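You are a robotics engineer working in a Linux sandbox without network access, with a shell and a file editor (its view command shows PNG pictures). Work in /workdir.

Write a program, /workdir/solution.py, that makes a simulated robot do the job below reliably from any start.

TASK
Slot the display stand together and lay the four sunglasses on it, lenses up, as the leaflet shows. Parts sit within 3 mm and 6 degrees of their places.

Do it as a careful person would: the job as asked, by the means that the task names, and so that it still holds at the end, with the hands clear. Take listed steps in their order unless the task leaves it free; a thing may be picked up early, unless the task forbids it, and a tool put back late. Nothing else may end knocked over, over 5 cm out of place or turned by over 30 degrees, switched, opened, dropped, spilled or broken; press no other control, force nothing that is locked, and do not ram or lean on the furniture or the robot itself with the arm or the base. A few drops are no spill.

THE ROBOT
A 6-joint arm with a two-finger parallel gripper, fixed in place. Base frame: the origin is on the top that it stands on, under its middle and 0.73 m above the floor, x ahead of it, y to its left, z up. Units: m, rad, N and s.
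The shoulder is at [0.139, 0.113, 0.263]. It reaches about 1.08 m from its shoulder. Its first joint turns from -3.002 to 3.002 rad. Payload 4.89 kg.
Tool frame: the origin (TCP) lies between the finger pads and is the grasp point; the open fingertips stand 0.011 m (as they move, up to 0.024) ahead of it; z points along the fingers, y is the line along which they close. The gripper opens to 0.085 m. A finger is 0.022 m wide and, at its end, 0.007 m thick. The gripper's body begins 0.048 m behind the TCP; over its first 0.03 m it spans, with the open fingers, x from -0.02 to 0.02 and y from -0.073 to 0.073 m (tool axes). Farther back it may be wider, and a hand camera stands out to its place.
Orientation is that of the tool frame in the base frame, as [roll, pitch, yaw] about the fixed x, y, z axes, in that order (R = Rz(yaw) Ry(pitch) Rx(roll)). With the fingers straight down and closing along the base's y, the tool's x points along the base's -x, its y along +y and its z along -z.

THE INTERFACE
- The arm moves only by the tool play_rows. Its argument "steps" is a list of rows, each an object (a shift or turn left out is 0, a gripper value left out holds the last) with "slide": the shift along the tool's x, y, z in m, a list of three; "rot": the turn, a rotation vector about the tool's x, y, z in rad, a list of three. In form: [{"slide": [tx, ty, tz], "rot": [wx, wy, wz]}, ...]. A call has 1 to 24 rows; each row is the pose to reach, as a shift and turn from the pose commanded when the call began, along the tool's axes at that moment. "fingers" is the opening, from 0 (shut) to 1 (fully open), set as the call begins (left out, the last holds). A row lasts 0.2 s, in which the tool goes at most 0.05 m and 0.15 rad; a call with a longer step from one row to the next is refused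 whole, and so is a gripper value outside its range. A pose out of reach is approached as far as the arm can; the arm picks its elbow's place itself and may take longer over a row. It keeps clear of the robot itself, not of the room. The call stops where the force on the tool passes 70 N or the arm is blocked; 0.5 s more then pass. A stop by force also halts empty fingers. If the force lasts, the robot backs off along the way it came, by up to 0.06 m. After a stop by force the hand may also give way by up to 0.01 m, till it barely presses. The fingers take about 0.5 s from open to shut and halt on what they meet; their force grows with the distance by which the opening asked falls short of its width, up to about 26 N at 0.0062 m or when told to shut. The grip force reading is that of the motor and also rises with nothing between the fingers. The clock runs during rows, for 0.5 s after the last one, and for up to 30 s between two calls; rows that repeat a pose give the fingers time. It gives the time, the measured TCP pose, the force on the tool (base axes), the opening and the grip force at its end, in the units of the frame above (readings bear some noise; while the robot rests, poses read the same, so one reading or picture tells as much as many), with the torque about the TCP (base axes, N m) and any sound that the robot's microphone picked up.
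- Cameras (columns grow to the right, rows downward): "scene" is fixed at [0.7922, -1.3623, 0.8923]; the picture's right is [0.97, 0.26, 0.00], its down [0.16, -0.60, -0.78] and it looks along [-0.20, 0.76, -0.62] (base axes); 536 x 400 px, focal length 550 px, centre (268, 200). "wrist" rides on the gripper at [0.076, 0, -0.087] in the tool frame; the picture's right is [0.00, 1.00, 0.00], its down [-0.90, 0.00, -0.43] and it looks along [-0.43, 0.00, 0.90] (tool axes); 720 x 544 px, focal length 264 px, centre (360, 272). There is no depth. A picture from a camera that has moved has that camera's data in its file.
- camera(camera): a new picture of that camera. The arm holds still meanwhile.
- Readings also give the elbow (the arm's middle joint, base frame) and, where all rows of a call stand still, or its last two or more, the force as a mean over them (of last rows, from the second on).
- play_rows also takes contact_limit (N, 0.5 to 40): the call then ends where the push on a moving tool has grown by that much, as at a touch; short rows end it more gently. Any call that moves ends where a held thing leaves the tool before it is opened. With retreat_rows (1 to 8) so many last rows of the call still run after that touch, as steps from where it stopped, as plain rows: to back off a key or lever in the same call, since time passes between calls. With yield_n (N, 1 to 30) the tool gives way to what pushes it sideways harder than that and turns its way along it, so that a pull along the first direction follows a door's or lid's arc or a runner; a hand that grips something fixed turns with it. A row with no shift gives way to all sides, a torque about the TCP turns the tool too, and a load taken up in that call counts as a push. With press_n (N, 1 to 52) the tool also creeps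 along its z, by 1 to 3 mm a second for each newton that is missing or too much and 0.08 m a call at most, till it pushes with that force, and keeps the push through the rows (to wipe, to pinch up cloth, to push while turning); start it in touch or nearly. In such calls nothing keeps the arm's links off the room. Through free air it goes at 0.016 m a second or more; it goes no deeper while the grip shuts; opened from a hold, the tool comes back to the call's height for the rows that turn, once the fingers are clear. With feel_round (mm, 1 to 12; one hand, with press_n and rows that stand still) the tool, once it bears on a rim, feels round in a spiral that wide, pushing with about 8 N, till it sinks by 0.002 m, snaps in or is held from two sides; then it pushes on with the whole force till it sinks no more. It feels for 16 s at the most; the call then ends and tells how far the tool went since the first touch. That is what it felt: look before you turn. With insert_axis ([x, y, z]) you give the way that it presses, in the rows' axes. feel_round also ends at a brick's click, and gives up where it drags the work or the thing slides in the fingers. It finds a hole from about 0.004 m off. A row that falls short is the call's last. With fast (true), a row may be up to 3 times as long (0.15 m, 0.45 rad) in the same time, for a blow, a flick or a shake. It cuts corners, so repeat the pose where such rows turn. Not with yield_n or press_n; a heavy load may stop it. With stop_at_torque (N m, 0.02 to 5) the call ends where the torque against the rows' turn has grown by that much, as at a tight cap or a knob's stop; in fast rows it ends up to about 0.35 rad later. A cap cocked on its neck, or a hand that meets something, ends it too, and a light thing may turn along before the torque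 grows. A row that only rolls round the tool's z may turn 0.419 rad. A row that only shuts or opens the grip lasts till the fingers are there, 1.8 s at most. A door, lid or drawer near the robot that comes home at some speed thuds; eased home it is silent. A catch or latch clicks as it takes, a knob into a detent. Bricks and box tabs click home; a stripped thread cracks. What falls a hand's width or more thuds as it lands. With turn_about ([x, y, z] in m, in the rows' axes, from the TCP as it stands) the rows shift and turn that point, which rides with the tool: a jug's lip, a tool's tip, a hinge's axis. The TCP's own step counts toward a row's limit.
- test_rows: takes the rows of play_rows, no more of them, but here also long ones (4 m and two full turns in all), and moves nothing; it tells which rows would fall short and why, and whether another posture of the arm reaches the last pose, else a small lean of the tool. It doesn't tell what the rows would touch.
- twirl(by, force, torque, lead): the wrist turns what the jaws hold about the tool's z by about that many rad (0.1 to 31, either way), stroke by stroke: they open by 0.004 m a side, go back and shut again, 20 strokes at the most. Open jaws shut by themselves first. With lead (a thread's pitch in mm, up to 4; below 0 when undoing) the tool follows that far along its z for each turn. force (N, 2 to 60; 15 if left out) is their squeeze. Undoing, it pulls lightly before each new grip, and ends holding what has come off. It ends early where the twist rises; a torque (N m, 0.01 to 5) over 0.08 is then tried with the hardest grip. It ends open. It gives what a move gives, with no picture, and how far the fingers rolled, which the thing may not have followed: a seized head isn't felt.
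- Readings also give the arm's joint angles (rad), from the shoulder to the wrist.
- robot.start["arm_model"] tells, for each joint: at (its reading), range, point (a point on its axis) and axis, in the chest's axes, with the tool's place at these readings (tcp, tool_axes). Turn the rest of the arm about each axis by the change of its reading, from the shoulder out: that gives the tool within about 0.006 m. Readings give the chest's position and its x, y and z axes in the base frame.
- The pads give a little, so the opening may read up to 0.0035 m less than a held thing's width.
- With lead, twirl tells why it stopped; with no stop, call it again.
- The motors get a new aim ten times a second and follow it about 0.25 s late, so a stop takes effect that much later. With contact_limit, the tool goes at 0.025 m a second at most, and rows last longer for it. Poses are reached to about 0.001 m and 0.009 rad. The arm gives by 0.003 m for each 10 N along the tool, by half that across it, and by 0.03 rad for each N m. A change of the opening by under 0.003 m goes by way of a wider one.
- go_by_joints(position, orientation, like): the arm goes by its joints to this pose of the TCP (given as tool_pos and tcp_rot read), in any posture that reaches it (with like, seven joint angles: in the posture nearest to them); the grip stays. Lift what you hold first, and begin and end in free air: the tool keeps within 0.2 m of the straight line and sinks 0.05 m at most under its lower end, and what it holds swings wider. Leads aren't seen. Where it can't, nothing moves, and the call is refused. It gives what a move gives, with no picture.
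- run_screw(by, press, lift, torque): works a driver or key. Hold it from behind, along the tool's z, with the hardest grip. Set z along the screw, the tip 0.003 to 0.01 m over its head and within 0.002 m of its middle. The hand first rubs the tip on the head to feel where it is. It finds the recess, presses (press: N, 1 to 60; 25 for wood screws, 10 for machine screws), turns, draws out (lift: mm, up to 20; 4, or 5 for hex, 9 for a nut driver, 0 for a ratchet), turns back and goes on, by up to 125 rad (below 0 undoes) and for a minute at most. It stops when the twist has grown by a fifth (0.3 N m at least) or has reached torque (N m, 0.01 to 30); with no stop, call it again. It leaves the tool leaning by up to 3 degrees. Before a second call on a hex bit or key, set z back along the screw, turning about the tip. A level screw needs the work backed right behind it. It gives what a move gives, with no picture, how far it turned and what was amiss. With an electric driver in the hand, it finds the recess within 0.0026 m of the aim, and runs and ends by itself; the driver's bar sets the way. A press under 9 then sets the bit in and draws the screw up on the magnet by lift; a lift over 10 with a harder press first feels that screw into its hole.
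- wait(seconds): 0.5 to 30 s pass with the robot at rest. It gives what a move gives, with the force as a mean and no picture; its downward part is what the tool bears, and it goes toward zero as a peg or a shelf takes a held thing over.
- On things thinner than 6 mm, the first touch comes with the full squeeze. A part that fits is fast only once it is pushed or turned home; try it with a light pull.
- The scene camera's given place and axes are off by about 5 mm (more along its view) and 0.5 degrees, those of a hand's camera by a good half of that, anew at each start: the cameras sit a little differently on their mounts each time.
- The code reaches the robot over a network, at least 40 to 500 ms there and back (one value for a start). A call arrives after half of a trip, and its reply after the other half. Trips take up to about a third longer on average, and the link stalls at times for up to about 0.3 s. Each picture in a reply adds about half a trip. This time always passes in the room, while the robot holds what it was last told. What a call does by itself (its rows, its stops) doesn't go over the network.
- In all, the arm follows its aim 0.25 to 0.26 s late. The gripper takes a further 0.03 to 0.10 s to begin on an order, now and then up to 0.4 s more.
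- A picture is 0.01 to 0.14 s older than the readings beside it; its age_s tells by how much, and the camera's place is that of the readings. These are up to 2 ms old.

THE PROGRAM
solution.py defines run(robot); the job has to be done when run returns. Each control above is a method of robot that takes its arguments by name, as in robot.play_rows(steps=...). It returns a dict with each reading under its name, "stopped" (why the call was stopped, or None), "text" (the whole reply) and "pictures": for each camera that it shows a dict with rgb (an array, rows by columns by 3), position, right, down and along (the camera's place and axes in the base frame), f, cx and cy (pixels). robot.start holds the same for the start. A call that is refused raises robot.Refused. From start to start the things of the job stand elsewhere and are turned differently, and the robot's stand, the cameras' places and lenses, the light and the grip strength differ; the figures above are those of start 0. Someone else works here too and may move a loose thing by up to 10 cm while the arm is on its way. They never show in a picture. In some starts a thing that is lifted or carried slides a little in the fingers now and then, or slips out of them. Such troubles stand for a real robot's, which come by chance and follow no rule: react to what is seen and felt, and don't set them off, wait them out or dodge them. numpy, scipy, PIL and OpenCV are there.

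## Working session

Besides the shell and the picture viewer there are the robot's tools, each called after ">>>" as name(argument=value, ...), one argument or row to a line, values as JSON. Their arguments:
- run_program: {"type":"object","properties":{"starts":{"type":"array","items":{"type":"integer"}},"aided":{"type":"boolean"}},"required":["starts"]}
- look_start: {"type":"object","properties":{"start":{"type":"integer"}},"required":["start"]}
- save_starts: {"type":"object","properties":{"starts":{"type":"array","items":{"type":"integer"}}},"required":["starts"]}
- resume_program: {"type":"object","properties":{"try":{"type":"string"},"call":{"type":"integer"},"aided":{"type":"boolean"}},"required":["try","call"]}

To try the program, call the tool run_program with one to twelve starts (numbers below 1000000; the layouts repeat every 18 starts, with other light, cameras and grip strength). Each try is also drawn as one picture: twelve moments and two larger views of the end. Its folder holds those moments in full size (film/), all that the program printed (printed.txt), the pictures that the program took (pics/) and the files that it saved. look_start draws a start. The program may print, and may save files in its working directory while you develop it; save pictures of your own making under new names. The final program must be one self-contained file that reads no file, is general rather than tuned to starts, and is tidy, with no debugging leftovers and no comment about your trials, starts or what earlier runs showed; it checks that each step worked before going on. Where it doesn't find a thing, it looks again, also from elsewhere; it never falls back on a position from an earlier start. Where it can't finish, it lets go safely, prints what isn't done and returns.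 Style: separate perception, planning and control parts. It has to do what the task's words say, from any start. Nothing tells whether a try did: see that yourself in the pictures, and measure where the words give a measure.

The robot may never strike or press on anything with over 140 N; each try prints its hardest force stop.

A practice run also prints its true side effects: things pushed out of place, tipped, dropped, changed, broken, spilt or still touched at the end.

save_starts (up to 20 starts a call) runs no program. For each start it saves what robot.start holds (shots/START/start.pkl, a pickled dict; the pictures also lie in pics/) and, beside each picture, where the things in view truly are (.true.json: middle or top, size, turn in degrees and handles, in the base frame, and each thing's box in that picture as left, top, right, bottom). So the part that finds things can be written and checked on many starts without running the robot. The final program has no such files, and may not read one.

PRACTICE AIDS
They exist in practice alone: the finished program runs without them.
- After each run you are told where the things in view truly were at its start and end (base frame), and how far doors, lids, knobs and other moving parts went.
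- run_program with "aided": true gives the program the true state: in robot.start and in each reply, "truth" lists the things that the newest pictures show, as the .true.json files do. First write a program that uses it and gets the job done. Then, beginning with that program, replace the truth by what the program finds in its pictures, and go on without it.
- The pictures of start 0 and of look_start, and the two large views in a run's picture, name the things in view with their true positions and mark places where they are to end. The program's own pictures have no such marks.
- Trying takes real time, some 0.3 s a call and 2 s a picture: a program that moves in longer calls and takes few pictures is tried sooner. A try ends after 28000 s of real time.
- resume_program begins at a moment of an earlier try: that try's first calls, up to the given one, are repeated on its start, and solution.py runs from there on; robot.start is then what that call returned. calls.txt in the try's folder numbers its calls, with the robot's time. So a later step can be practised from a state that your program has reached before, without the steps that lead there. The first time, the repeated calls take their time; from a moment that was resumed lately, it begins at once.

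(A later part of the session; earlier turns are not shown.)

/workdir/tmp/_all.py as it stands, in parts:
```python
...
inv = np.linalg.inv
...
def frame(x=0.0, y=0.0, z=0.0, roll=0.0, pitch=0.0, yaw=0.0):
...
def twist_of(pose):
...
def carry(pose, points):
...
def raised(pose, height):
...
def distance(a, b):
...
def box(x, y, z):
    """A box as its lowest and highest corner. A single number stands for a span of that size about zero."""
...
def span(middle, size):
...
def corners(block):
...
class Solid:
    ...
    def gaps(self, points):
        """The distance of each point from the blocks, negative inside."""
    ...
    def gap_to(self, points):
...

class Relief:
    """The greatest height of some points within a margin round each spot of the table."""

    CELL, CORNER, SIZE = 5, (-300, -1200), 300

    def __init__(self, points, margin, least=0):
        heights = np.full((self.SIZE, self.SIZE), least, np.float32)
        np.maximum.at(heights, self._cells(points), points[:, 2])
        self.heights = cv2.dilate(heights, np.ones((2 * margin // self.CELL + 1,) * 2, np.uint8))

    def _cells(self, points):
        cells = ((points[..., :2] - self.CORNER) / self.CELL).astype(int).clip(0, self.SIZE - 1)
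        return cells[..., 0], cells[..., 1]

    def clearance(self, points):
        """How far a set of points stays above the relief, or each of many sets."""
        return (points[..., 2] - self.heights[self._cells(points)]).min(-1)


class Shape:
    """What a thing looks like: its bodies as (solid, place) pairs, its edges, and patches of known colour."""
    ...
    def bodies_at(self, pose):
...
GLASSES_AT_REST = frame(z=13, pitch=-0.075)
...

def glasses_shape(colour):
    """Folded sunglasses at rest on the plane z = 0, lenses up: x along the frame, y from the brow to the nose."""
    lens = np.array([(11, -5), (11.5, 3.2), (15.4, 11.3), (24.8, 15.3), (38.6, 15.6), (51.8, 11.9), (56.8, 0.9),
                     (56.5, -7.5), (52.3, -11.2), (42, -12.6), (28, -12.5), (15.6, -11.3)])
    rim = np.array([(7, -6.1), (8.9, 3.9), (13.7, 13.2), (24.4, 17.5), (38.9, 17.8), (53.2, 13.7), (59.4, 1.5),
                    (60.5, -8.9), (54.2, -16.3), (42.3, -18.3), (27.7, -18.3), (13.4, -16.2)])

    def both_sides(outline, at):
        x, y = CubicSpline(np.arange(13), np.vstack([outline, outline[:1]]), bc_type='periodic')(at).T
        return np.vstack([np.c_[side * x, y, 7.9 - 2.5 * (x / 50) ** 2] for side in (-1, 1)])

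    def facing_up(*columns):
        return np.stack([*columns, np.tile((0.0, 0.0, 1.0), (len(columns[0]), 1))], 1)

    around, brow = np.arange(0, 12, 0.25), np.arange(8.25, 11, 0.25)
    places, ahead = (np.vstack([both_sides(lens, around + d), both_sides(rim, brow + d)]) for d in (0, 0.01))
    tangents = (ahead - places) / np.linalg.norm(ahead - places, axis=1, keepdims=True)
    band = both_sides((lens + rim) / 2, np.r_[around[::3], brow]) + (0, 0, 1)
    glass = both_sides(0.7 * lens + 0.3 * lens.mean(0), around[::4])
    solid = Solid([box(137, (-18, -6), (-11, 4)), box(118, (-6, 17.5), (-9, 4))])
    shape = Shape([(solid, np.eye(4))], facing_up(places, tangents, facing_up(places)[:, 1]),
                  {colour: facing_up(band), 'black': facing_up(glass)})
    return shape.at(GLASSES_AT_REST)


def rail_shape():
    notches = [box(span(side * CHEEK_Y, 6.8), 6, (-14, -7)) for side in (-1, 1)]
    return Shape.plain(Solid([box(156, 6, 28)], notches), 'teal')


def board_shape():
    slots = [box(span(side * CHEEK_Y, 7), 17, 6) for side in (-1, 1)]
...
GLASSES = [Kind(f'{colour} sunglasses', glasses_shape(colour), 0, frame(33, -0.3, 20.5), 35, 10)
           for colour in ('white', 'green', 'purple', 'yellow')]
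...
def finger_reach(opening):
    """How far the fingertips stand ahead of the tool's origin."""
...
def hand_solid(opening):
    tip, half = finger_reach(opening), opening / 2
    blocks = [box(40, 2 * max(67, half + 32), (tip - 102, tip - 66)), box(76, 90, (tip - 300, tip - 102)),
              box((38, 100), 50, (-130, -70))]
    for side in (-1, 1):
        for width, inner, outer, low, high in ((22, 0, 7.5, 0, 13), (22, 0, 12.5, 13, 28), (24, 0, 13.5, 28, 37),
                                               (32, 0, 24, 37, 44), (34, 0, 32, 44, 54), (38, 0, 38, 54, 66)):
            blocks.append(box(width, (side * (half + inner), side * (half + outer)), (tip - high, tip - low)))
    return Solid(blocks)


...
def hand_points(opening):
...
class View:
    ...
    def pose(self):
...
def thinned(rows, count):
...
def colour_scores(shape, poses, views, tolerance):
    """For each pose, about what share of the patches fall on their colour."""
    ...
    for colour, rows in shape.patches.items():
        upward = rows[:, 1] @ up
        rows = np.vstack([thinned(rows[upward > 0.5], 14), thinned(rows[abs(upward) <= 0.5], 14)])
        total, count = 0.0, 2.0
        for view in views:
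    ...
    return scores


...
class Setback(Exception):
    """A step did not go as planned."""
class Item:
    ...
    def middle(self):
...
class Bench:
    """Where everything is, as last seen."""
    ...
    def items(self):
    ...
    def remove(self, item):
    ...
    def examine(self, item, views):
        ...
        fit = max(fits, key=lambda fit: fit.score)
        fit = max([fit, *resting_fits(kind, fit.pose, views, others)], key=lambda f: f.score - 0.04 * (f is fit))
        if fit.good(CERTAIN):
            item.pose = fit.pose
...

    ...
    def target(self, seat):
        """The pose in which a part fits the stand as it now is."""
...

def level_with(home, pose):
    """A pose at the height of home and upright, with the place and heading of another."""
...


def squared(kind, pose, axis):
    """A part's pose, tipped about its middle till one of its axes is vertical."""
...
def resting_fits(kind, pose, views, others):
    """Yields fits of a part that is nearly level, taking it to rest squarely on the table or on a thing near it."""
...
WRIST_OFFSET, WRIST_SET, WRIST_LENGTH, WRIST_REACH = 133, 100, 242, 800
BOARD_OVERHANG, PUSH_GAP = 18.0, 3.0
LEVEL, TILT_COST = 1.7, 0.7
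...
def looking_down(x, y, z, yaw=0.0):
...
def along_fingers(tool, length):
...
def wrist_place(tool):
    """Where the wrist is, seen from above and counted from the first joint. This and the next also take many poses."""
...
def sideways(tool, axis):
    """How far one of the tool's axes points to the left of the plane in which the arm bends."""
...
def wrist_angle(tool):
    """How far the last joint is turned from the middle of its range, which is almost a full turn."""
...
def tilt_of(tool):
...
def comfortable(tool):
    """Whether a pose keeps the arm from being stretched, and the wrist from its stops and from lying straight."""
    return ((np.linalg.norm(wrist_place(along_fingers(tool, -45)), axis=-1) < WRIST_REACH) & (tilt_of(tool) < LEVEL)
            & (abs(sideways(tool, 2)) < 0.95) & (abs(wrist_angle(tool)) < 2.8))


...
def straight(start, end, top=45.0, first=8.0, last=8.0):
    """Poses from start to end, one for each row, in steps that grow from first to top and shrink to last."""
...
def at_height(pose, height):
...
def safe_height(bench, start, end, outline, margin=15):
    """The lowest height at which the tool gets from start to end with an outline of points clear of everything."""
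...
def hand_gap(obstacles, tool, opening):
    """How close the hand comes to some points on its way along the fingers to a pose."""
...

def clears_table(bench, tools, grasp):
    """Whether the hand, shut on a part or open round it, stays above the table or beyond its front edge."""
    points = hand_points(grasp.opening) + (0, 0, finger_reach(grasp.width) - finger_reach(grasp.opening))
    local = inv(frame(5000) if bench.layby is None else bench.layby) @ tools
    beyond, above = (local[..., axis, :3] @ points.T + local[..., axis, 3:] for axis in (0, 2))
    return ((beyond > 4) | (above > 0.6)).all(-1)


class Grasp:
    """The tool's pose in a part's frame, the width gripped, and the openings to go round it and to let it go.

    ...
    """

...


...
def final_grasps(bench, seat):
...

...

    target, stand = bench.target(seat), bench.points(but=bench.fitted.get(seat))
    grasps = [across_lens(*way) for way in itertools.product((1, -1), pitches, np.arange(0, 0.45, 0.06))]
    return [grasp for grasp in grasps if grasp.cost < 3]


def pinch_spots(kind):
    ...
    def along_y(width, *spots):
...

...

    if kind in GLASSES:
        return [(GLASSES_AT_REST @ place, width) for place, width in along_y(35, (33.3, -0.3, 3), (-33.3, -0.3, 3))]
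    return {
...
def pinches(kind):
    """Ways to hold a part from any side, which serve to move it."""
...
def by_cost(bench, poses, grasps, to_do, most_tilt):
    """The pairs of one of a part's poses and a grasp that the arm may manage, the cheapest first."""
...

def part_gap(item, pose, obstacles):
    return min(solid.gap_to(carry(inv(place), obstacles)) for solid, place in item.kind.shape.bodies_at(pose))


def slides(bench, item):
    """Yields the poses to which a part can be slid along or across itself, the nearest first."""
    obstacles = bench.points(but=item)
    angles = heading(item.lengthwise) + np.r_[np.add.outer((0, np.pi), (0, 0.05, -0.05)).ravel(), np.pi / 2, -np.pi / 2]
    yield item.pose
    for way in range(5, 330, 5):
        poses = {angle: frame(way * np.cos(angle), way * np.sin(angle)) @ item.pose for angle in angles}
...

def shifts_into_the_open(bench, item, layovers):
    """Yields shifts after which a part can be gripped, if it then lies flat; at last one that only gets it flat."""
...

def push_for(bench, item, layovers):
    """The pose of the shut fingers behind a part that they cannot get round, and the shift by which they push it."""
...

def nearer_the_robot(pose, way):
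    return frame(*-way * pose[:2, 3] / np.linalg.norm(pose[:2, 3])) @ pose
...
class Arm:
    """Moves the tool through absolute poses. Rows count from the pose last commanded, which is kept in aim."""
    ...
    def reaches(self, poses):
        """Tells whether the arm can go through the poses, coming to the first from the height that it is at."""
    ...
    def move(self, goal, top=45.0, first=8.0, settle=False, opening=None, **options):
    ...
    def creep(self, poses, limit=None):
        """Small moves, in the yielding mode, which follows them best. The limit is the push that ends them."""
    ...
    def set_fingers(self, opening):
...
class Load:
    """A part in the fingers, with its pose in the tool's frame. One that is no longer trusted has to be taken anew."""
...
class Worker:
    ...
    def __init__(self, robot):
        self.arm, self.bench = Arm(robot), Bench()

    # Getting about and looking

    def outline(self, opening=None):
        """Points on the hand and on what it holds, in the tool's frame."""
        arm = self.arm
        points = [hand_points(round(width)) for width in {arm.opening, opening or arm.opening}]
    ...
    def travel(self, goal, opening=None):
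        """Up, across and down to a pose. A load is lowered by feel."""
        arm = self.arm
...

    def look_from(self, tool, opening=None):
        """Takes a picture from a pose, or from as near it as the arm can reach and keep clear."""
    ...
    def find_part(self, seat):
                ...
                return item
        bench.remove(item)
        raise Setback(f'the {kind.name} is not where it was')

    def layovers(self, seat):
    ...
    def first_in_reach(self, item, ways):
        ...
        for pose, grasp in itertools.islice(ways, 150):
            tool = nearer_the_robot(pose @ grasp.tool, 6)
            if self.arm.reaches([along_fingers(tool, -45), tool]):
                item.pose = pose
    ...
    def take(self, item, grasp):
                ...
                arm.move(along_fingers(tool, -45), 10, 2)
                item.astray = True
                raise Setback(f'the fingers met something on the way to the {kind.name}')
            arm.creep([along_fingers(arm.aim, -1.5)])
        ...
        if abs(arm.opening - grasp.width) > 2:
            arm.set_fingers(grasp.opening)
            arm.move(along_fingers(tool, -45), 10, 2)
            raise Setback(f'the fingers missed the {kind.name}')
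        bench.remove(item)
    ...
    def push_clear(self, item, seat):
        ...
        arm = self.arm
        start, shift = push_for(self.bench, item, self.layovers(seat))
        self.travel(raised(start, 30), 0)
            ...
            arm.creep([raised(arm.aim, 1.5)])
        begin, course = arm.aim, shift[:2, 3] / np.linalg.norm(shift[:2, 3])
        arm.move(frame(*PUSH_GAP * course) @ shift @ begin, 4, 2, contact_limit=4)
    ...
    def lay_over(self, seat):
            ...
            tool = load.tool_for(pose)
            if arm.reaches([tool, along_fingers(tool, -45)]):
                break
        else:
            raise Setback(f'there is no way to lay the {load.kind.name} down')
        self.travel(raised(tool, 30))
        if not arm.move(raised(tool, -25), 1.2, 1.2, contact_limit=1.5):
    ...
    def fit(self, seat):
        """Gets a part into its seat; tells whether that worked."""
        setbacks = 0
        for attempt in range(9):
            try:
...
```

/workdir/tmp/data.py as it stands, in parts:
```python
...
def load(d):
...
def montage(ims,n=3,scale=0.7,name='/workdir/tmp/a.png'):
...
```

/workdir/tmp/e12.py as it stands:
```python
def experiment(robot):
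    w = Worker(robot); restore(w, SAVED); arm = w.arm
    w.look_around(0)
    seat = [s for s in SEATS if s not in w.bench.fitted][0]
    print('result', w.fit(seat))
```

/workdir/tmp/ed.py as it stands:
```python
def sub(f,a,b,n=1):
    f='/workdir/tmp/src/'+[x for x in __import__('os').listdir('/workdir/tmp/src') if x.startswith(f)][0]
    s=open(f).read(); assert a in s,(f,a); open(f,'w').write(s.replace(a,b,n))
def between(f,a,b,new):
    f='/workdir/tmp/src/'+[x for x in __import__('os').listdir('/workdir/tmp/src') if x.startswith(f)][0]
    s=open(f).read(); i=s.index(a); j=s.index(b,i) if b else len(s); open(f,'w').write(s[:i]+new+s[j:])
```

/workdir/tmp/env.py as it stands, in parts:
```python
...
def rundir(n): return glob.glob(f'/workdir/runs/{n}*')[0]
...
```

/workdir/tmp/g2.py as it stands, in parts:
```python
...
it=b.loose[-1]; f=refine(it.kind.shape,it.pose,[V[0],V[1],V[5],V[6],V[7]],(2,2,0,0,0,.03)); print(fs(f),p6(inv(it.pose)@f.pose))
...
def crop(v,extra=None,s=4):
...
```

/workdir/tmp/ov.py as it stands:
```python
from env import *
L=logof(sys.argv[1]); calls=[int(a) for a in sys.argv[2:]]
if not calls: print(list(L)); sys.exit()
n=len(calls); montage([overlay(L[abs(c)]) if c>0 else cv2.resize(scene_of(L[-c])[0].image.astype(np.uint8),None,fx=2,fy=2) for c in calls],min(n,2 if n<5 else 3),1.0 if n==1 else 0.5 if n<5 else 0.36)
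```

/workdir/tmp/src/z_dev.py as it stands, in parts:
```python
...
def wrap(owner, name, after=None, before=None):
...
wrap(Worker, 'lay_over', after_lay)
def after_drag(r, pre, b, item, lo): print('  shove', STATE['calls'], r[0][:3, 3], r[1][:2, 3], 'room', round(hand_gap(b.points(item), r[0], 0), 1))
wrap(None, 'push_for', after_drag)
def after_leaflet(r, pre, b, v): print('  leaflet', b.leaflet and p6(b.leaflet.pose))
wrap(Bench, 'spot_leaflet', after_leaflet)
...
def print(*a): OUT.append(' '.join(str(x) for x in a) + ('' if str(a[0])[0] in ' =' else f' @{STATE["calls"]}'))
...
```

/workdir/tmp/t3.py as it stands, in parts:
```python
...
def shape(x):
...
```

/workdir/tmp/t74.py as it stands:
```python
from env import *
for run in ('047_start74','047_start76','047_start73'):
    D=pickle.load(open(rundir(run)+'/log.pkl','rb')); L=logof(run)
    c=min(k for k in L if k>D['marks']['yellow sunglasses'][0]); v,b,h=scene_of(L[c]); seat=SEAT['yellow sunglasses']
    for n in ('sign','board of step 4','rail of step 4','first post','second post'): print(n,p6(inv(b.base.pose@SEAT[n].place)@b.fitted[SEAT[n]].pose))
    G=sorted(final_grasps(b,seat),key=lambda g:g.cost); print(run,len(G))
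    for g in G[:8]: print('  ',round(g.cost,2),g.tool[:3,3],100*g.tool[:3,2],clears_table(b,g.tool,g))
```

```bash
cd /workdir/tmp; cat > /tmp/p.py <<'E'
import sys; sys.path.insert(0,'/workdir/tmp')
from ed import *
sub('a','''class Relief:''','''class Hull(Solid):
    """A solid that encloses a thing roughly, and so does not hide what lies within it."""

    def thickness_between(self, eye, points):
        return super().thickness_between(eye, points) * (self.gaps(points) > 3)


class Relief:''')
between('a','def glasses_shape(colour):','def rail_shape','''def glasses_shape(colour):
    """Folded sunglasses at rest on the plane z = 0, lenses up: x along the frame, y from the brow to the nose."""
    lens = np.array([(11, -5), (11.5, 3.2), (15.4, 11.3), (24.8, 15.3), (38.6, 15.6), (51.8, 11.9), (56.8, 0.9),
                     (56.5, -7.5), (52.3, -11.2), (42, -12.6), (28, -12.5), (15.6, -11.3)])
    rim = np.array([(7, -6.1), (8.9, 3.9), (13.7, 13.2), (24.4, 17.5), (38.9, 17.8), (53.2, 13.7), (59.4, 1.5),
                    (60.5, -8.9), (54.2, -16.3), (42.3, -18.3), (27.7, -18.3), (13.4, -16.2)])
    temples = np.array([[(-66, -10.5, 1), (0, -9, 1), (24, -6, 1), (38, 0, 1.5), (56, 16, 2.5)],
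                        [(66, -10.5, 13), (0, -8.5, 6.5), (-24, -6, 4), (-38, 0, 2.5), (-56, 16, 1.5)]])

    def both_sides(outline, at):
        x, y = CubicSpline(np.arange(13), np.vstack([outline, outline[:1]]), bc_type='periodic')(at).T
        return carry(GLASSES_AT_REST, np.vstack([np.c_[side * x, y, 7.9 - 2.5 * (x / 50) ** 2] for side in (-1, 1)]))

    def rows(places, *directions):
        return np.stack(np.broadcast_arrays(places, *directions), 1)

    around, brow, up = np.arange(0, 12, 0.25), np.arange(8.25, 11, 0.25), GLASSES_AT_REST[:3, 2]
    places, ahead = (np.vstack([both_sides(lens, around + d), both_sides(rim, brow + d)]) for d in (0, 0.01))
    tangents = (ahead - places) / np.linalg.norm(ahead - places, axis=1, keepdims=True)
    band = both_sides((lens + rim) / 2, np.r_[around[::3], brow])
    glass = both_sides(0.7 * lens + 0.3 * lens.mean(0), around[::4])
    folded = np.vstack([np.linspace(a, b, 8) for temple in temples for a, b in itertools.pairwise(temple)])
    beside_temples = np.linalg.norm((glass[:, None] - folded)[..., :2], axis=2).min(1) > 5
    front = Hull([box(121, (-18.3, 17.7), (2, 7)), *(box(span(x, 8), (-13, -7), (-5, 4)) for x in (-64.5, 64.5))])
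    back = Hull([box(133, (-13, -5), (0, 7)), *(box(span(x, 26), (-5, 17), (0, 4)) for x in (-45, 45))])
    return Shape([(front, GLASSES_AT_REST), (back, np.eye(4))], rows(places, tangents, up, -up),
                 {colour: np.vstack([rows(band + up, up), rows(np.vstack([band - 2 * up, folded]), -up)]),
                  'black': np.vstack([rows(glass, up), rows(glass[beside_temples], -up)])})


''')
sub('b','box(76, 90, (tip - 300, tip - 102))','box(88, 90, (tip - 300, tip - 102))')
between('d','def clears_table(','class Grasp','''def clears_table(bench, tools, grasp):
    """Whether the hand, shut on a part or open round it, stays above the table or beyond its front edge."""
    points = np.vstack([hand_points(grasp.opening), hand_points(grasp.width)])
    local = inv(frame(5000) if bench.layby is None else bench.layby) @ tools
    beyond, above = (local[..., axis, :3] @ points.T + local[..., axis, 3:] for axis in (0, 2))
    return ((beyond > 4) | (above > 0.6)).all(-1)


''')
sub('d','''pitches, np.arange(0, 0.45, 0.06))]
    return [grasp for grasp in grasps if grasp.cost < 3]''','''pitches, leans)]
    return [grasp for grasp in grasps if grasp.cost < 4]''')
sub('d','''    target, stand = bench.target(seat), bench.points(but=bench.fitted.get(seat))
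''','''    target, stand = bench.target(seat), bench.points(but=bench.fitted.get(seat))
    leans = 0, 0.06, 0.12, 0.18, 0.24, 0.3, 0.32, 0.34, 0.36
''')
sub('d','along_y(35, (33.3, -0.3, 3), (-33.3, -0.3, 3))','along_y(35, (33.3, -0.3, 4.5), (-33.3, -0.3, 4.5))')
sub('d','''    return ((np.linalg.norm(wrist_place(along_fingers(tool, -45)), axis=-1) < WRIST_REACH) & (tilt_of(tool) < LEVEL)
            & (abs(sideways(tool, 2)) < 0.95) & (abs(wrist_angle(tool)) < 2.8))''','''    radius = np.linalg.norm(wrist_place(along_fingers(tool, -45)), axis=-1)
    return ((radius > 320) & (radius < WRIST_REACH) & (tilt_of(tool) < LEVEL)
            & (abs(sideways(tool, 2)) < 0.95) & (abs(wrist_angle(tool)) < 2.8))''')
sub('d','keeps the arm from being stretched,','keeps the arm from being cramped or stretched,')
E
python3 /tmp/p.py; python3 t74.py | grep -v "^\(sign\|board\|rail\|first\|second\)"; cat > g4.py <<'E'
from g2 import *
k=it.kind; ims=[]
for v in V:
    Q=inv(GLASSES_AT_REST); ims.append(crop(v,carry(Q,k.shape.patches['purple'][-64:,0])))
montage(ims,2,0.7); print(k.points.min(0),k.points.max(0),k.middle,len(pinches(k)))
E
python3 g4.py
```

```text
047_start74 58
   0.0 [32.83  3.79 31.35] [  0.   -35.23 -93.59] False
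   0.24 [34.13  3.79 31.27] [-11.2  -35.23 -92.92] False
   0.35 [31.53  3.79 31.27] [ 11.2  -35.23 -92.92] False
   0.6 [32.83  3.68 31.74] [  0.   -33.35 -94.28] True
   0.85 [29.    3.79 30.65] [ 32.97 -35.23 -87.59] False
   0.96 [36.66  3.79 30.65] [-32.97 -35.23 -87.59] False
   0.98 [30.25  3.79 31.04] [ 22.25 -35.23 -90.91] False
   1.02 [37.85  3.79 30.12] [-43.22 -35.23 -83.01] False
047_start76 58
   0.0 [32.83  3.79 31.35] [  0.   -35.23 -93.59] False
   0.23 [31.53  3.79 31.27] [ 11.2  -35.23 -92.92] False
   0.3 [34.13  3.79 31.27] [-11.2  -35.23 -92.92] False
   0.54 [32.83  3.68 31.74] [  0.   -33.35 -94.28] True
   0.71 [36.66  3.79 30.65] [-32.97 -35.23 -87.59] False
   0.84 [35.41  3.79 31.04] [-22.25 -35.23 -90.91] False
   0.93 [29.    3.79 30.65] [ 32.97 -35.23 -87.59] False
   0.96 [37.85  3.79 30.12] [-43.22 -35.23 -83.01] False
047_start73 62
   0.0 [32.83  3.79 31.35] [  0.   -35.23 -93.59] False
   0.11 [32.83  3.68 31.74] [  0.   -33.35 -94.28] True
   0.12 [34.13  3.79 31.27] [-11.2  -35.23 -92.92] False
   0.12 [31.53  3.79 31.27] [ 11.2  -35.23 -92.92] False
   0.36 [36.66  3.79 30.65] [-32.97 -35.23 -87.59] False
   0.48 [35.41  3.79 31.04] [-22.25 -35.23 -90.91] False
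   0.57 [30.25  3.79 31.04] [ 22.25 -35.23 -90.91] False
   0.57 [29.    3.79 30.65] [ 32.97 -35.23 -87.59] False
0.80,0.80*0.94/590 [ 0.04 -0.2   0.   -0.   -0.   -2.73]
[-68.61 -18.3    0.  ] [68.68 17.7  24.51] [-0.13 -2.58  9.98] 315
```

View /workdir/tmp/a.png

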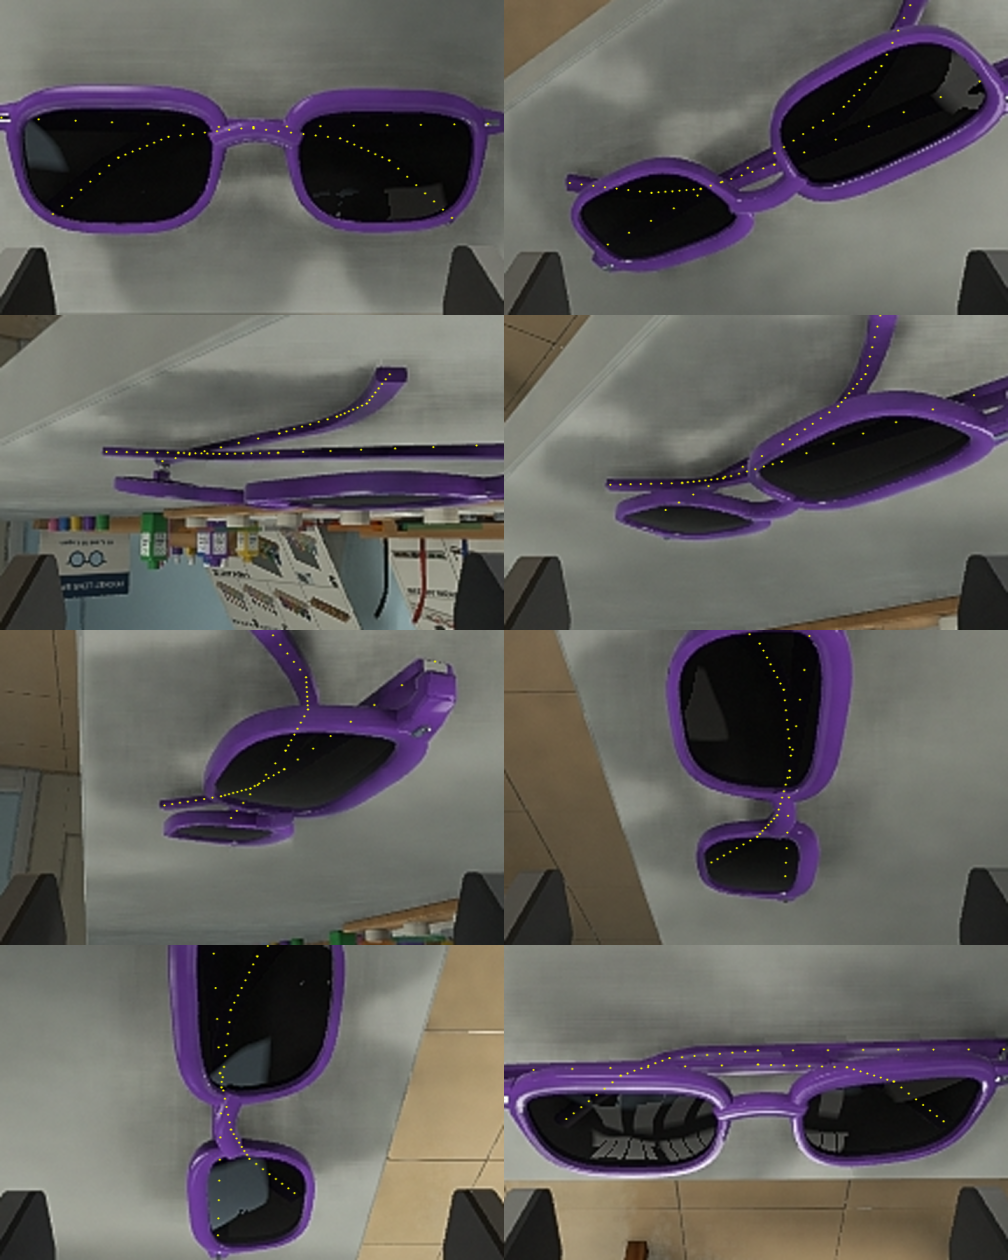

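```bash
cd /workdir/tmp; cat > /tmp/p.py <<'E'
import sys; sys.path.insert(0,'/workdir/tmp')
from ed import *
sub('b','''        upward = rows[:, 1] @ up
        rows = np.vstack([thinned(rows[upward > 0.5], 14), thinned(rows[abs(upward) <= 0.5], 14)])
''','''        upward = rows[:, 1] @ up * (np.linalg.norm(up) > 0.95)
        rows = np.vstack([thinned(rows[upward > 0.5], 14), thinned(rows[abs(upward) <= 0.5], 28)])[:28]
''')
sub('c','''        fit = max([fit, *resting_fits(kind, fit.pose, views, others)], key=lambda f: f.score - 0.04 * (f is fit))
''','''        doubt = 0.04 if kind in GLASSES or part_gap(item, fit.pose, self.points(but=item)) < 5 else 0.2
        fit = max([fit, *resting_fits(kind, fit.pose, views, others)], key=lambda f: f.score - doubt * (f is fit))
''')
sub('d','''def part_gap(item, pose, obstacles):
    return min(solid.gap_to(carry(inv(place), obstacles)) for solid, place in item.kind.shape.bodies_at(pose))


''','')
sub('c','''def level_with(''','''def part_gap(item, pose, obstacles):
    """How close a part at a pose comes to some points."""
    return min(solid.gap_to(carry(inv(place), obstacles)) for solid, place in item.kind.shape.bodies_at(pose))


def level_with(''')
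between('d','def push_for(','def nearer_the_robot','''def pushes(bench, item, layovers):
    """Yields a pose of the shut fingers behind a part and a shift by which to push it, those with most room first."""
    def behind(course, lean, depth, aside, turn):
        points = carry(inv(course), item.points)
        lane = points[abs(points[:, 1] - aside) < 8]
        low = max(lane[lane[:, 0] < lane[:, 0].min() + 4, 2].max() - depth, 1.2)
        back = lane[lane[:, 2] > low, 0].min(initial=0) - PUSH_GAP
        tool = frame(0, 0, 0, *lean) @ looking_down(0, 0, finger_reach(0), turn * np.pi / 2)
        tips = carry(tool, corners(box(22, 15, (finger_reach(0) - 4, finger_reach(0)))))
        return course @ frame(back - tips[:, 0].max(), aside, low - tips[:, 2].min()) @ tool

    obstacles, shifts = bench.points(but=item), {}
    for shift in shifts_into_the_open(bench, item, layovers):
        shifts.setdefault(round(np.arctan2(shift[1, 3], shift[0, 3]), 2), shift)
    leans = (0, 0), (0.2, 0), (-0.2, 0), (0, 0.2), (0, -0.2)
    for room, (angle, shift) in itertools.product((4, 0.8), shifts.items()):
        for way in itertools.product(leans, (10, 6, 4, 2), (0, 3, -3, 6, -6, 9, -9), range(4)):
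            tool = behind(frame(*item.middle[:2], yaw=angle), *way)
            if (abs(wrist_angle(tool)) < 2.4 and hand_gap(obstacles, tool, 0) > room
                    and all(hand_gap(obstacles, pose, 0) > room for pose in straight(tool, shift @ tool, 20, 20, 20))):
                yield tool, shift


''')
sub('e','''        self.arm, self.bench = Arm(robot), Bench()
''','''        self.arm, self.bench = Arm(robot), Bench()
        self.tried = []

    def untried(self, tool):
        """Whether a pose differs from those at which the present part was handled in vain."""
        return not any((abs(twist_of(inv(other) @ tool)) < np.repeat((5, 0.1), 3)).all() for other in self.tried)
''')
between('e','        """Up, across and down to a pose. A load','    def look_from','''        """Up, across and down to a pose. A load is lowered by feel, and so is the hand in among things."""
        arm, outline = self.arm, self.outline(opening)
        height = safe_height(self.bench, arm.aim, goal, outline, 25 if arm.load else 15)
        top = 35 if arm.load else 45
        if height > arm.aim[2, 3] + 1:
            arm.move(at_height(arm.aim, height), top)
        over = at_height(goal, max(height, goal[2, 3]))
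        arm.move(over, top, settle=over[2, 3] == goal[2, 3], opening=opening)
        by_feel = arm.load or safe_height(self.bench, goal, goal, outline, 5) > goal[2, 3]
        if over[2, 3] > goal[2, 3] and arm.move(goal, top, settle=True, **({'contact_limit': 5} if by_feel else {})):
            self.tried.append(along_fingers(goal, APPROACH))
            raise Setback('something is in the way')

''')
sub('e','''            tool = nearer_the_robot(pose @ grasp.tool, 6)
            if self.arm.reaches([along_fingers(tool, -45), tool]):''','''            tool = nearer_the_robot(pose @ grasp.tool, 6)
            if self.untried(pose @ grasp.tool) and self.arm.reaches([along_fingers(tool, -45), tool]):''')
sub('e','''                item.astray = True
''','''                self.tried += [tool] * item.astray
                item.astray = True
''')
sub('e','''            arm.set_fingers(grasp.opening)
            arm.move(along_fingers(tool, -45), 10, 2)
''','''            self.tried += [tool] * item.astray
            arm.set_fingers(grasp.opening)
            arm.move(along_fingers(tool, -45), 10, 2)
''')
between('e','''        start, shift = push_for(''','        begin, course','''        for start, shift in pushes(self.bench, item, self.layovers(seat)):
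            if self.untried(start) and arm.reaches([start, shift @ start]):
                break
        else:
            raise Setback(f'the {item.kind.name} cannot be gripped where it lies')
        self.tried.append(start)
        self.travel(along_fingers(start, -45), 0)
        if arm.move(start, 5, settle=True, contact_limit=3):
            if distance(arm.pose, start) > 4:
                raise Setback(f'the fingers met something on the way to the {item.kind.name}')
            arm.creep([along_fingers(arm.aim, -1.5)])
''')
sub('e','''            if arm.reaches([tool, along_fingers(tool, -45)]):
                break
        else:
            raise Setback(f'there is no way to lay the {load.kind.name} down')
''','''            if self.untried(tool) and arm.reaches([tool, along_fingers(tool, -45)]):
                break
        else:
            raise Setback(f'there is no way to lay the {load.kind.name} down')
        self.tried.append(tool)
''')
sub('e','''        setbacks = 0
        for attempt''','''        setbacks, self.tried = 0, []
        for attempt''')
for f in 'de':
    import glob,re
    fn=glob.glob(f'/workdir/tmp/src/{f}_*.py')[0]; s=open(fn).read()
    s=re.sub(r'(along_fingers\(\w+, )-45\)',r'\1-APPROACH)',s).replace('back=45','back=APPROACH'); open(fn,'w').write(s)
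sub('d','BOARD_OVERHANG, PUSH_GAP = 18.0, 3.0','APPROACH, BOARD_OVERHANG, PUSH_GAP = 45.0, 18.0, 3.0')
sub('z','''def after_drag(r, pre, b, item, lo): print('  shove', STATE['calls'], r[0][:3, 3], r[1][:2, 3], 'room', round(hand_gap(b.points(item), r[0], 0), 1))
wrap(None, 'push_for', after_drag)
''','''def after_drag(r, pre, w, item, seat): print('  shoved', STATE['calls'], w.tried[-1][:3, 3], 100 * w.tried[-1][:3, 2], item.middle - pre, 'room', round(hand_gap(w.bench.points(item), w.tried[-1], 0), 1))
wrap(Worker, 'push_clear', after_drag, lambda w, item, seat: item.middle)
''')
E
python3 /tmp/p.py; grep -n "45" src/[de]_*.py
```

```text
src/d_planning.py:10:APPROACH, BOARD_OVERHANG, PUSH_GAP = 45.0, 18.0, 3.0
src/d_planning.py:102:def straight(start, end, top=45.0, first=8.0, last=8.0):
src/d_planning.py:125:    points = points[(abs(points[:, :2]) < (110, 85)).all(1) & (points[:, 2] < 45)]
src/d_planning.py:199:        SIGN: along_y(4, (0, 0, 39), (80, 0, 39), (83, 0, 0), (45, 0, -39)),
src/d_planning.py:402:        poses = looking_down(x + 60, -45, z + 75, -np.pi / 2), looking_down(x + 30, 0, z + 95)
src/e_control.py:76:    def move(self, goal, top=45.0, first=8.0, settle=False, opening=None, **options):
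src/e_control.py:134:        top = 35 if arm.load else 45
src/e_control.py:463:        arm.move(raised(arm.aim @ frame(-3), 45), 25, 2)
```

```bash
cd /workdir/tmp; cat > /tmp/p.py <<'E'
import sys; sys.path.insert(0,'/workdir/tmp')
from ed import *
sub('e','''            self.tried.append(along_fingers(goal, APPROACH))
''','')
sub('e','''                self.tried += [tool] * item.astray
''','')
sub('e','''            self.tried += [tool] * item.astray
''','')
sub('e','''        self.travel(along_fingers(tool, -APPROACH), grasp.opening)
''','''        self.tried.append(tool)
        self.travel(along_fingers(tool, -APPROACH), grasp.opening)
''')
sub('e','''        bench.remove(item)
        arm.load = Load(''','''        self.tried.pop()
        bench.remove(item)
        arm.load = Load(''')
between('d','def shifts_into_the_open(','def pushes(','''def course_of(shift):
    return round(np.arctan2(shift[1, 3], shift[0, 3]), 3)


def shifts_into_the_open(bench, item, layovers):
    """The shortest shift on each course after which a part can be gripped; last one that only gets it to lie flat."""
    kind, obstacles, shifts = item.kind, bench.points(but=item), {}
    flat = squared(kind, item.pose, kind.size.argmin())
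    flat = raised(flat, max(item.points[:, 2].min(), 0) - carry(flat, kind.points)[:, 2].min())
    options = by_cost(bench, [flat @ turn for turn in kind.turns], layovers.grasps, layovers.to_do, 0.5)
    options = [(pose @ grasp.tool, grasp) for pose, grasp in options if clears_table(bench, pose @ grasp.tool, grasp)]
    for slid in itertools.islice(slides(bench, item), 1, None):
        shift = slid @ inv(item.pose)
        middle = carry(shift, item.middle)
        if (course_of(shift) not in shifts and np.linalg.norm(middle[:2]) > 380
                and carry(inv(bench.layby), middle)[0] < -20 and part_gap(item, shift @ flat, obstacles) > -1.5
                and any(hand_gap(obstacles, shift @ tool, grasp.opening + 4) > 0.6 for tool, grasp in options[:40])):
            shifts[course_of(shift)] = shift
    face = item.pose[:3, kind.size.argmin()]
    downhill = face[:2] * np.sign(face[2])
    slope = np.linalg.norm(downhill)
    return [*shifts.values(), *([frame(*20 * downhill / slope)] if slope > 0.1 else [])]


''')
sub('d','''    obstacles, shifts = bench.points(but=item), {}
    for shift in shifts_into_the_open(bench, item, layovers):
        shifts.setdefault(round(np.arctan2(shift[1, 3], shift[0, 3]), 2), shift)
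    leans = (0, 0), (0.2, 0), (-0.2, 0), (0, 0.2), (0, -0.2)
    for room, (angle, shift) in itertools.product((4, 0.8), shifts.items()):
''','''    obstacles = bench.points(but=item)
    leans = (0, 0), (0.2, 0), (-0.2, 0), (0, 0.2), (0, -0.2)
    for room, shift in itertools.product((4, 0.8), shifts_into_the_open(bench, item, layovers)):
''')
sub('d','yaw=angle), *way)','yaw=course_of(shift)), *way)')
E
python3 /tmp/p.py; python3 build.py e12.py 047_start72 358; cat surveys.py | head -40
```

```text
resume at call 358
"""survey data of all runs: calibrates once and caches"""
from env import *
import os
NAMES={'stand base':'base','stepped cheek':'cheek','forked post':'post','mirror sign':'sign','front rail':'rail','shelf board':'board'}
def true_items(truth):
    out=[]
    for t in truth:
        n=NAMES.get(t['name'],t['name'])
        if n!='base' and n not in KINDS: continue
        k=BASE if n=='base' else KINDS[n]; c=1000*np.array(t['centre']); y=np.radians(t['yaw'])
        if k in (BASE,CHEEK,POST): y-=np.pi/2
        out.append(Item(k,frame(c[0],c[1],k.rest_height,yaw=y)))
    return out
def truth_of(start):
    d=json.load(open(f'/workdir/shots/{start%18}/pics/000_scene.true.json')); return true_items(d['things'])
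def dirs(): return [d for d in sorted(glob.glob('/workdir/runs/0*_start*')) if (d.split('/')[-1][:3] in ('011','013','025') or int(d.split('/')[-1][:3])>=27) and not d.endswith('start19') and os.path.exists(d+'/log.pkl') and os.path.exists(d+'/pics/000_wrist.png')]
def raw_views(d,cam):
    L=pickle.load(open(d+'/log.pkl','rb')); L=L['log'] if isinstance(L,dict) else L
    F=sorted(f for f in glob.glob(d+'/pics/*_wrist.png') if not f.split('/')[-1].startswith('000_'))
    return [View(dict(l['pic'],rgb=cv2.imread(f)[:,:,::-1].copy()),20,cam) for l,f in list(zip(L,F))[:6]]
CACHE='/workdir/tmp/cal.pkl'
def calibrated(d):
    C=pickle.load(open(CACHE,'rb')) if os.path.exists(CACHE) else {}
    cam=Camera(); V=raw_views(d,cam); b=Bench()
    if d not in C:
        b.spot_base(V[0]); b.calibrate(V[1:4],[V[0]]+V[4:]); C[d]=cam.correction,cam.cast,b.base.pose; pickle.dump(C,open(CACHE,'wb'))
    cam.correction,cam.cast,p=C[d]; b.base=Item(BASE,p); return b,V
if __name__=='__main__':
    out={}
    for d in dirs():
        start=int(d.split('start')[-1]); t=time.time()
        try: b,V=calibrated(d)
        except Setback as e: print(d,e); continue
        T=truth_of(start); msg=''
        for k in dict.fromkeys(s.kind for s in SEATS):
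            b.spot_loose(k,[V[0]]+V[4:]); F=[i for i in b.loose if i.kind is k]
            if len(F)!=sum(s.kind is k for s in SEATS): msg+=f' {k.name} count {len(F)};'
            for u in T:
                if u.kind is k:
                    f=min(F,key=lambda i:distance(i.pose,u.pose)) if F else None
```

>>> resume_program(
  try="047_start72",
  call=358,
  aided=true,
)

```text
start 72: the program ran to its end; ended at 1220 s after 117 calls; force stops 0; side effects: none; picture: runs/050_start72/film.png
truly, at the start (base frame, m): stand base middle [0.474, -0.379, 0.009], turned 88.0 degrees; stepped cheek middle [0.426, -0.081, 0.057], turned 83.0 degrees; forked post middle [0.598, -0.095, 0.075], turned 83.0 degrees; stepped cheek middle [0.43, -0.045, 0.057], turned 83.0 degrees; forked post middle [0.605, -0.039, 0.075], turned 83.0 degrees; mirror sign middle [0.453, -0.01, 0.054], turned 173.0 degrees; front rail middle [0.533, -0.707, 0.018], turned 180.0 degrees; shelf board middle [0.518, -0.61, 0.015], turned 177.0 degrees; white sunglasses middle [0.542, -0.157, 0.013], turned -176.0 degrees; front rail middle [0.361, -0.705, 0.018], turned 180.0 degrees; shelf board middle [0.333, -0.6, 0.015], turned 177.0 degrees; green sunglasses middle [0.335, -0.231, 0.013], turned 175.0 degrees; front rail middle [0.534, -0.671, 0.018], turned 180.0 degrees; shelf board middle [0.523, -0.531, 0.015], turned 177.0 degrees; purple sunglasses middle [0.495, -0.228, 0.013], turned 178.0 degrees; front rail middle [0.362, -0.669, 0.018], turned 180.0 degrees
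truly, at the end (base frame, m): stand base middle [0.474, -0.379, 0.009], turned 88.0 degrees; stepped cheek middle [0.486, -0.329, 0.057], turned 88.0 degrees; forked post middle [0.598, -0.095, 0.075], turned 83.0 degrees; stepped cheek middle [0.482, -0.429, 0.057], turned 88.0 degrees; forked post middle [0.605, -0.039, 0.075], turned 83.0 degrees; mirror sign middle [0.453, -0.01, 0.054], turned 173.0 degrees; front rail middle [0.541, -0.381, 0.06], turned 88.0 degrees; shelf board middle [0.518, -0.61, 0.015], turned 177.0 degrees; white sunglasses middle [0.542, -0.157, 0.013], turned -176.0 degrees; front rail middle [0.361, -0.705, 0.018], turned 180.0 degrees; shelf board middle [0.333, -0.6, 0.015], turned 177.0 degrees; front rail middle [0.604, -0.383, 0.038], turned 88.0 degrees; shelf board middle [0.523, -0.531, 0.015], turned 177.0 degrees; purple sunglasses middle [0.495, -0.228, 0.013], turned 178.0 degrees; front rail middle [0.478, -0.379, 0.082], turned -92.0 degrees; shelf board middle [0.337, -0.52, 0.015], turned 177.0 degrees
rail of step 3: the fingers met something on the way to the rail @392
result True @475
end calls 475 clock 1219.1 cpu 58 @475
```

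```bash
cd /workdir; grep -v "^    \(refine\|search\|length\|peck\)" runs/050_start72/trace.txt | cut -c1-200
```

```text
== rail of step 3 call 366 clock 932.5 cpu 3
  examine 372 True [532.3  35.6   3. ] [-94.1  33.8   0. ] [-33.8 -94.1   0. ]
    no grasp [532.3  35.6   3. ]
  shoved 379 [524.1  12.8  27.1] [ -6.7 -18.7 -98. ] [1.7 4.7 0. ] room 4.8
  examine 387 True [534.1  40.4   3. ] [ 94.3 -33.2  -0. ] [-33.2 -94.3   0. ]
    no grasp [534.1  40.4   3. ]
rail of step 3: the fingers met something on the way to the rail @392
  examine 408 True [533.7  40.5   3. ] [ 94.3 -33.2  -0. ] [-33.2 -94.3   0. ]
    no grasp [533.7  40.5   3. ]
  shoved 415 [618.8  15.7  27.1] [ -6.6 -18.7 -98. ] [-4.7  1.7  0. ] room 18.2
  examine 422 True [529.5  41.6   3. ] [ 94.5 -32.8  -0. ] [-32.8 -94.5   0. ]
    grasp False 28 [ 64. -22.   0.] [  0. 100.  -0.] cost 0.17 room 1.1 at [529.5  41.6   3. ] tilt 0.0
    way out [-0. -0.]
    fingers 0 27.9 [ 0.2 -0.7 -0.3]
    fingers 38 37.9 [ 0.1 -0.4 -0.3]
  laid 438 [-35.    0.   14.    0.    0.  349.1] tool [ 49.  -40.7  14.3] [-34.4  93.9  -0. ]
  examine 444 True [614.1 162.5  13.5] [93.9 34.4  0. ] [  0.  -0. 100.]
    grasp True 6 [ 0.  0. 20.] [   0.    0. -100.] cost 0.0 room 20.0 at [614.1 162.5  13.5] tilt 0.0
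    way out [0. 0.]
    fingers 0 5.6 [ 0.2  0.4 -0.6]
    hold [ 1.1  0.2 -0.2 -0.3  2.  -0.3]
    fingers 16 16.0 [ 0.  -0.2  0.3]
  placed rail of step 3 True [ 0.3 -0.2  0.  -4.5  0.  -3. ]
result True @475
end calls 475 clock 1219.1 cpu 58 @475
```

```bash
cd /workdir/tmp; cat > mv.py <<'E'
from env import *
D=pickle.load(open(rundir(sys.argv[1])+'/log.pkl','rb')); a,b=map(int,sys.argv[2:4])
for c,n,kw,p,r,f,w,s in D['moves']:
    if a<=c<=b: T=frame(0,0,0,*r); print(c,n,kw,1000*np.array(p),(100*T[:3,2]).round(),(100*T[:3,1]).round(),f,round(1000*w,1),s and s[:60])
E
python3 mv.py 050_start72 373 396; python3 ov.py 050_start72 385 387
```

```text
374 1 {} [552.  -20.9 143.9] [  -0.    0. -100.] [34. 94.  0.] [-0.4, -0.8, -0.3] 20.0 None
375 16 {'fingers': 0.0} [527.1  20.9 143.9] [ -6. -19. -98.] [ 94. -33.   1.] [-0.2, -0.3, 1.0] 0.0 None
376 9 {} [526.6  21.6  71.9] [ -7. -19. -98.] [ 94. -33.  -0.] [0.7, -0.9, 0.6] 0.0 None
377 11 {'contact_limit': 3} [524.   13.4  28. ] [ -6. -19. -98.] [ 94. -33.   0.] [0.5, -0.2, -0.3] 0.0 None
378 3 {'contact_limit': 4} [526.2  20.5  27.4] [ -7. -19. -98.] [ 94. -33.  -0.] [0.7, -0.8, -0.3] 0.0 None
379 6 {} [525.1  18.7  67.8] [ -6. -19. -98.] [ 94. -33.   0.] [-1.4, -0.9, 0.3] 0.0 None
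380 5 {} [525.2  18.8 140.3] [ -6. -19. -98.] [ 94. -33.   0.] [0.4, -0.3, 0.2] 0.0 None
381 16 {'fingers': 0.23529411764705882} [585.1  70.6 140.7] [   0.    0. -100.] [34. 94.  0.] [-0.2, 0.4, -0.4] 20.3 None
382 5 {} [586.3  70.5 119.9] [   0.    0. -100.] [34. 94.  0.] [0.1, -0.2, -0.5] 20.3 None
384 3 {} [585.4  70.3 143.3] [   0.    0. -100.] [34. 94.  0.] [0.4, -0.9, 0.8] 20.3 None
385 6 {'fingers': 0.23529411764705882} [554.5 -17.7 142.4] [   0.    0. -100.] [34. 94.  0.] [0.5, 0.1, -0.2] 20.3 None
386 2 {} [554.4 -17.5 142.2] [   0.    0. -100.] [34. 94.  0.] [-0.7, -0.7, 0.3] 20.3 None
389 4 {} [554.3 -16.2 187. ] [   0.    0. -100.] [34. 94.  0.] [-0.5, -0.1, -0.4] 20.3 None
390 15 {'fingers': 0.0} [620.2  17.3 186. ] [  -0.    0. -100.] [ 94. -33.  -0.] [0.1, 0.8, -0.8] 0.1 None
391 10 {} [619.5  17.6  71.3] [  -0.    0. -100.] [ 94. -33.  -0.] [-0.1, -0.1, 0.1] 0.1 None
392 11 {'contact_limit': 3} [619.2  17.7  63.4] [  -0.   -0. -100.] [ 94. -33.  -0.] [0.0, 0.3, 1.0] 0.1 stopped in row 3: the force on the tool changed by as much a
393 6 {} [619.1  16.8 103.5] [  -0.    0. -100.] [ 94. -33.  -0.] [0.0, 0.1, 0.2] 0.1 None
394 6 {} [618.7  17.1 186.1] [  -0.    0. -100.] [ 94. -33.  -0.] [0.5, -0.4, 0.5] 0.1 None
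395 22 {} [ 473.8 -378.2  329.1] [   0.   -0. -100.] [  0. 100.  -0.] [0.3, 0.5, 0.1] 0.1 NoneTraceback (most recent call last):
  File "/workdir/tmp/ov.py", line 4, in <module>
    n=len(calls); montage([overlay(L[abs(c)]) if c>0 else cv2.resize(scene_of(L[-c])[0].image.astype(np.uint8),None,fx=2,fy=2) for c in calls],min(n,2 if n<5 else 3),1.0 if n==1 else 0.5 if n<5 else 0.36)
                                   ~^^^^^^^^
KeyError: 385
```

View /workdir/tmp/a.png

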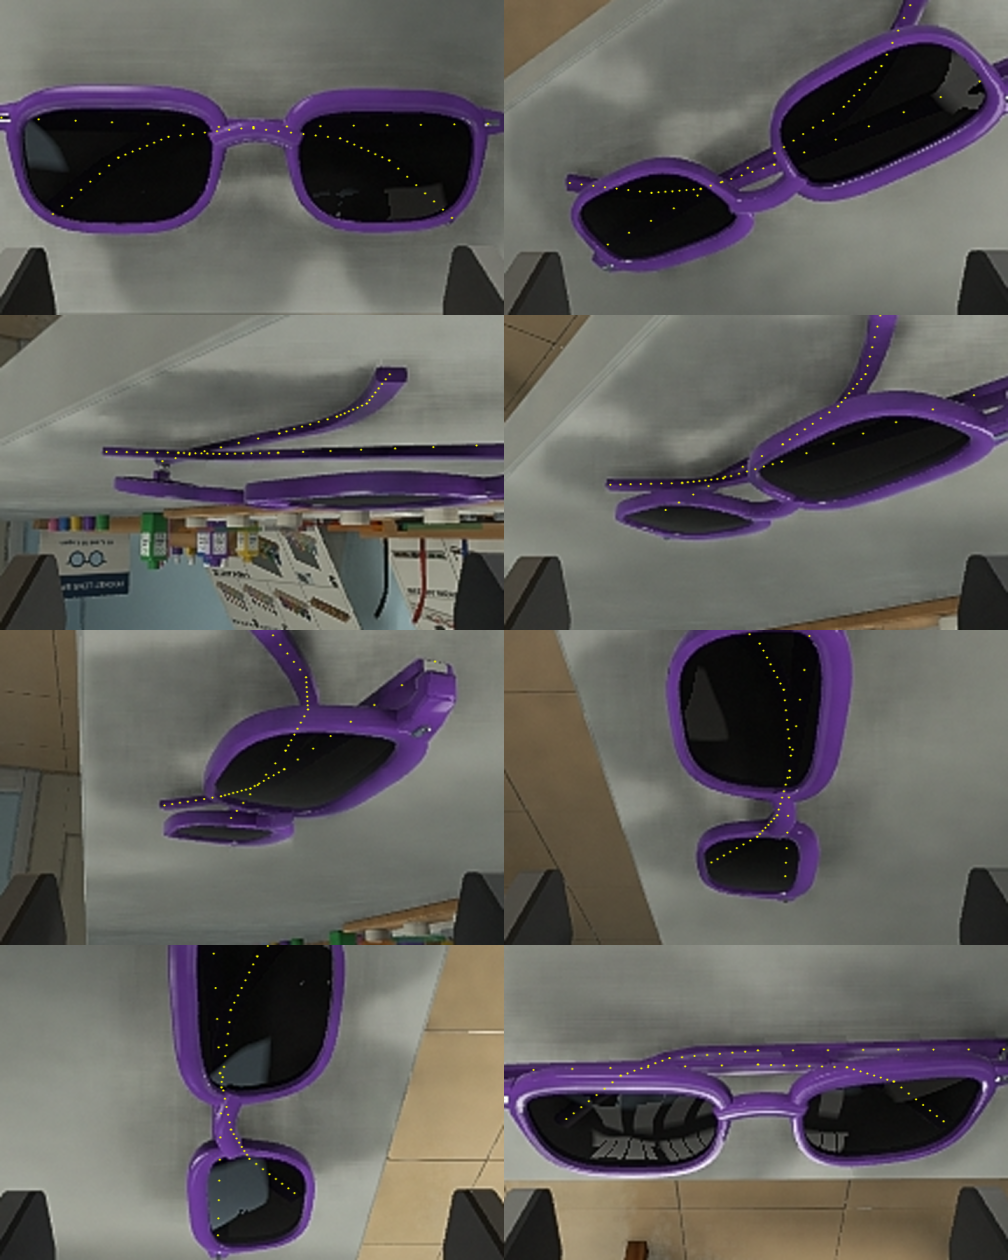

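```bash
cd /workdir; ls runs/050_start72/film; python3 -c "
import cv2,glob
F=sorted(glob.glob('runs/050_start72/film/*.png')); print([cv2.imread(f).shape for f in F][:14])
a=cv2.imread('start0/pics/000_scene.png'); print(a.shape)
"; cat start0/pics/000_scene.json
```

```text
00_914s.png
01_965s.png
02_965s.png
03_1016s.png
04_1016s.png
05_1070s.png
06_1070s.png
07_1128s.png
08_1128s.png
09_1188s.png
10_1188s.png
11_1220s.png
[(400, 640, 3), (400, 640, 3), (400, 640, 3), (400, 640, 3), (400, 640, 3), (400, 640, 3), (400, 640, 3), (400, 640, 3), (400, 640, 3), (400, 640, 3), (400, 640, 3), (400, 640, 3)]
(400, 536, 3)
{"position": [0.7922, -1.3623, 0.8923], "right": [0.9664, 0.2569, 0.0], "down": [0.1604, -0.6033, -0.7812], "along": [-0.2007, 0.755, -0.6243], "f": 549.5, "cx": 268.0, "cy": 200.0, "age_s": 0.046}
```

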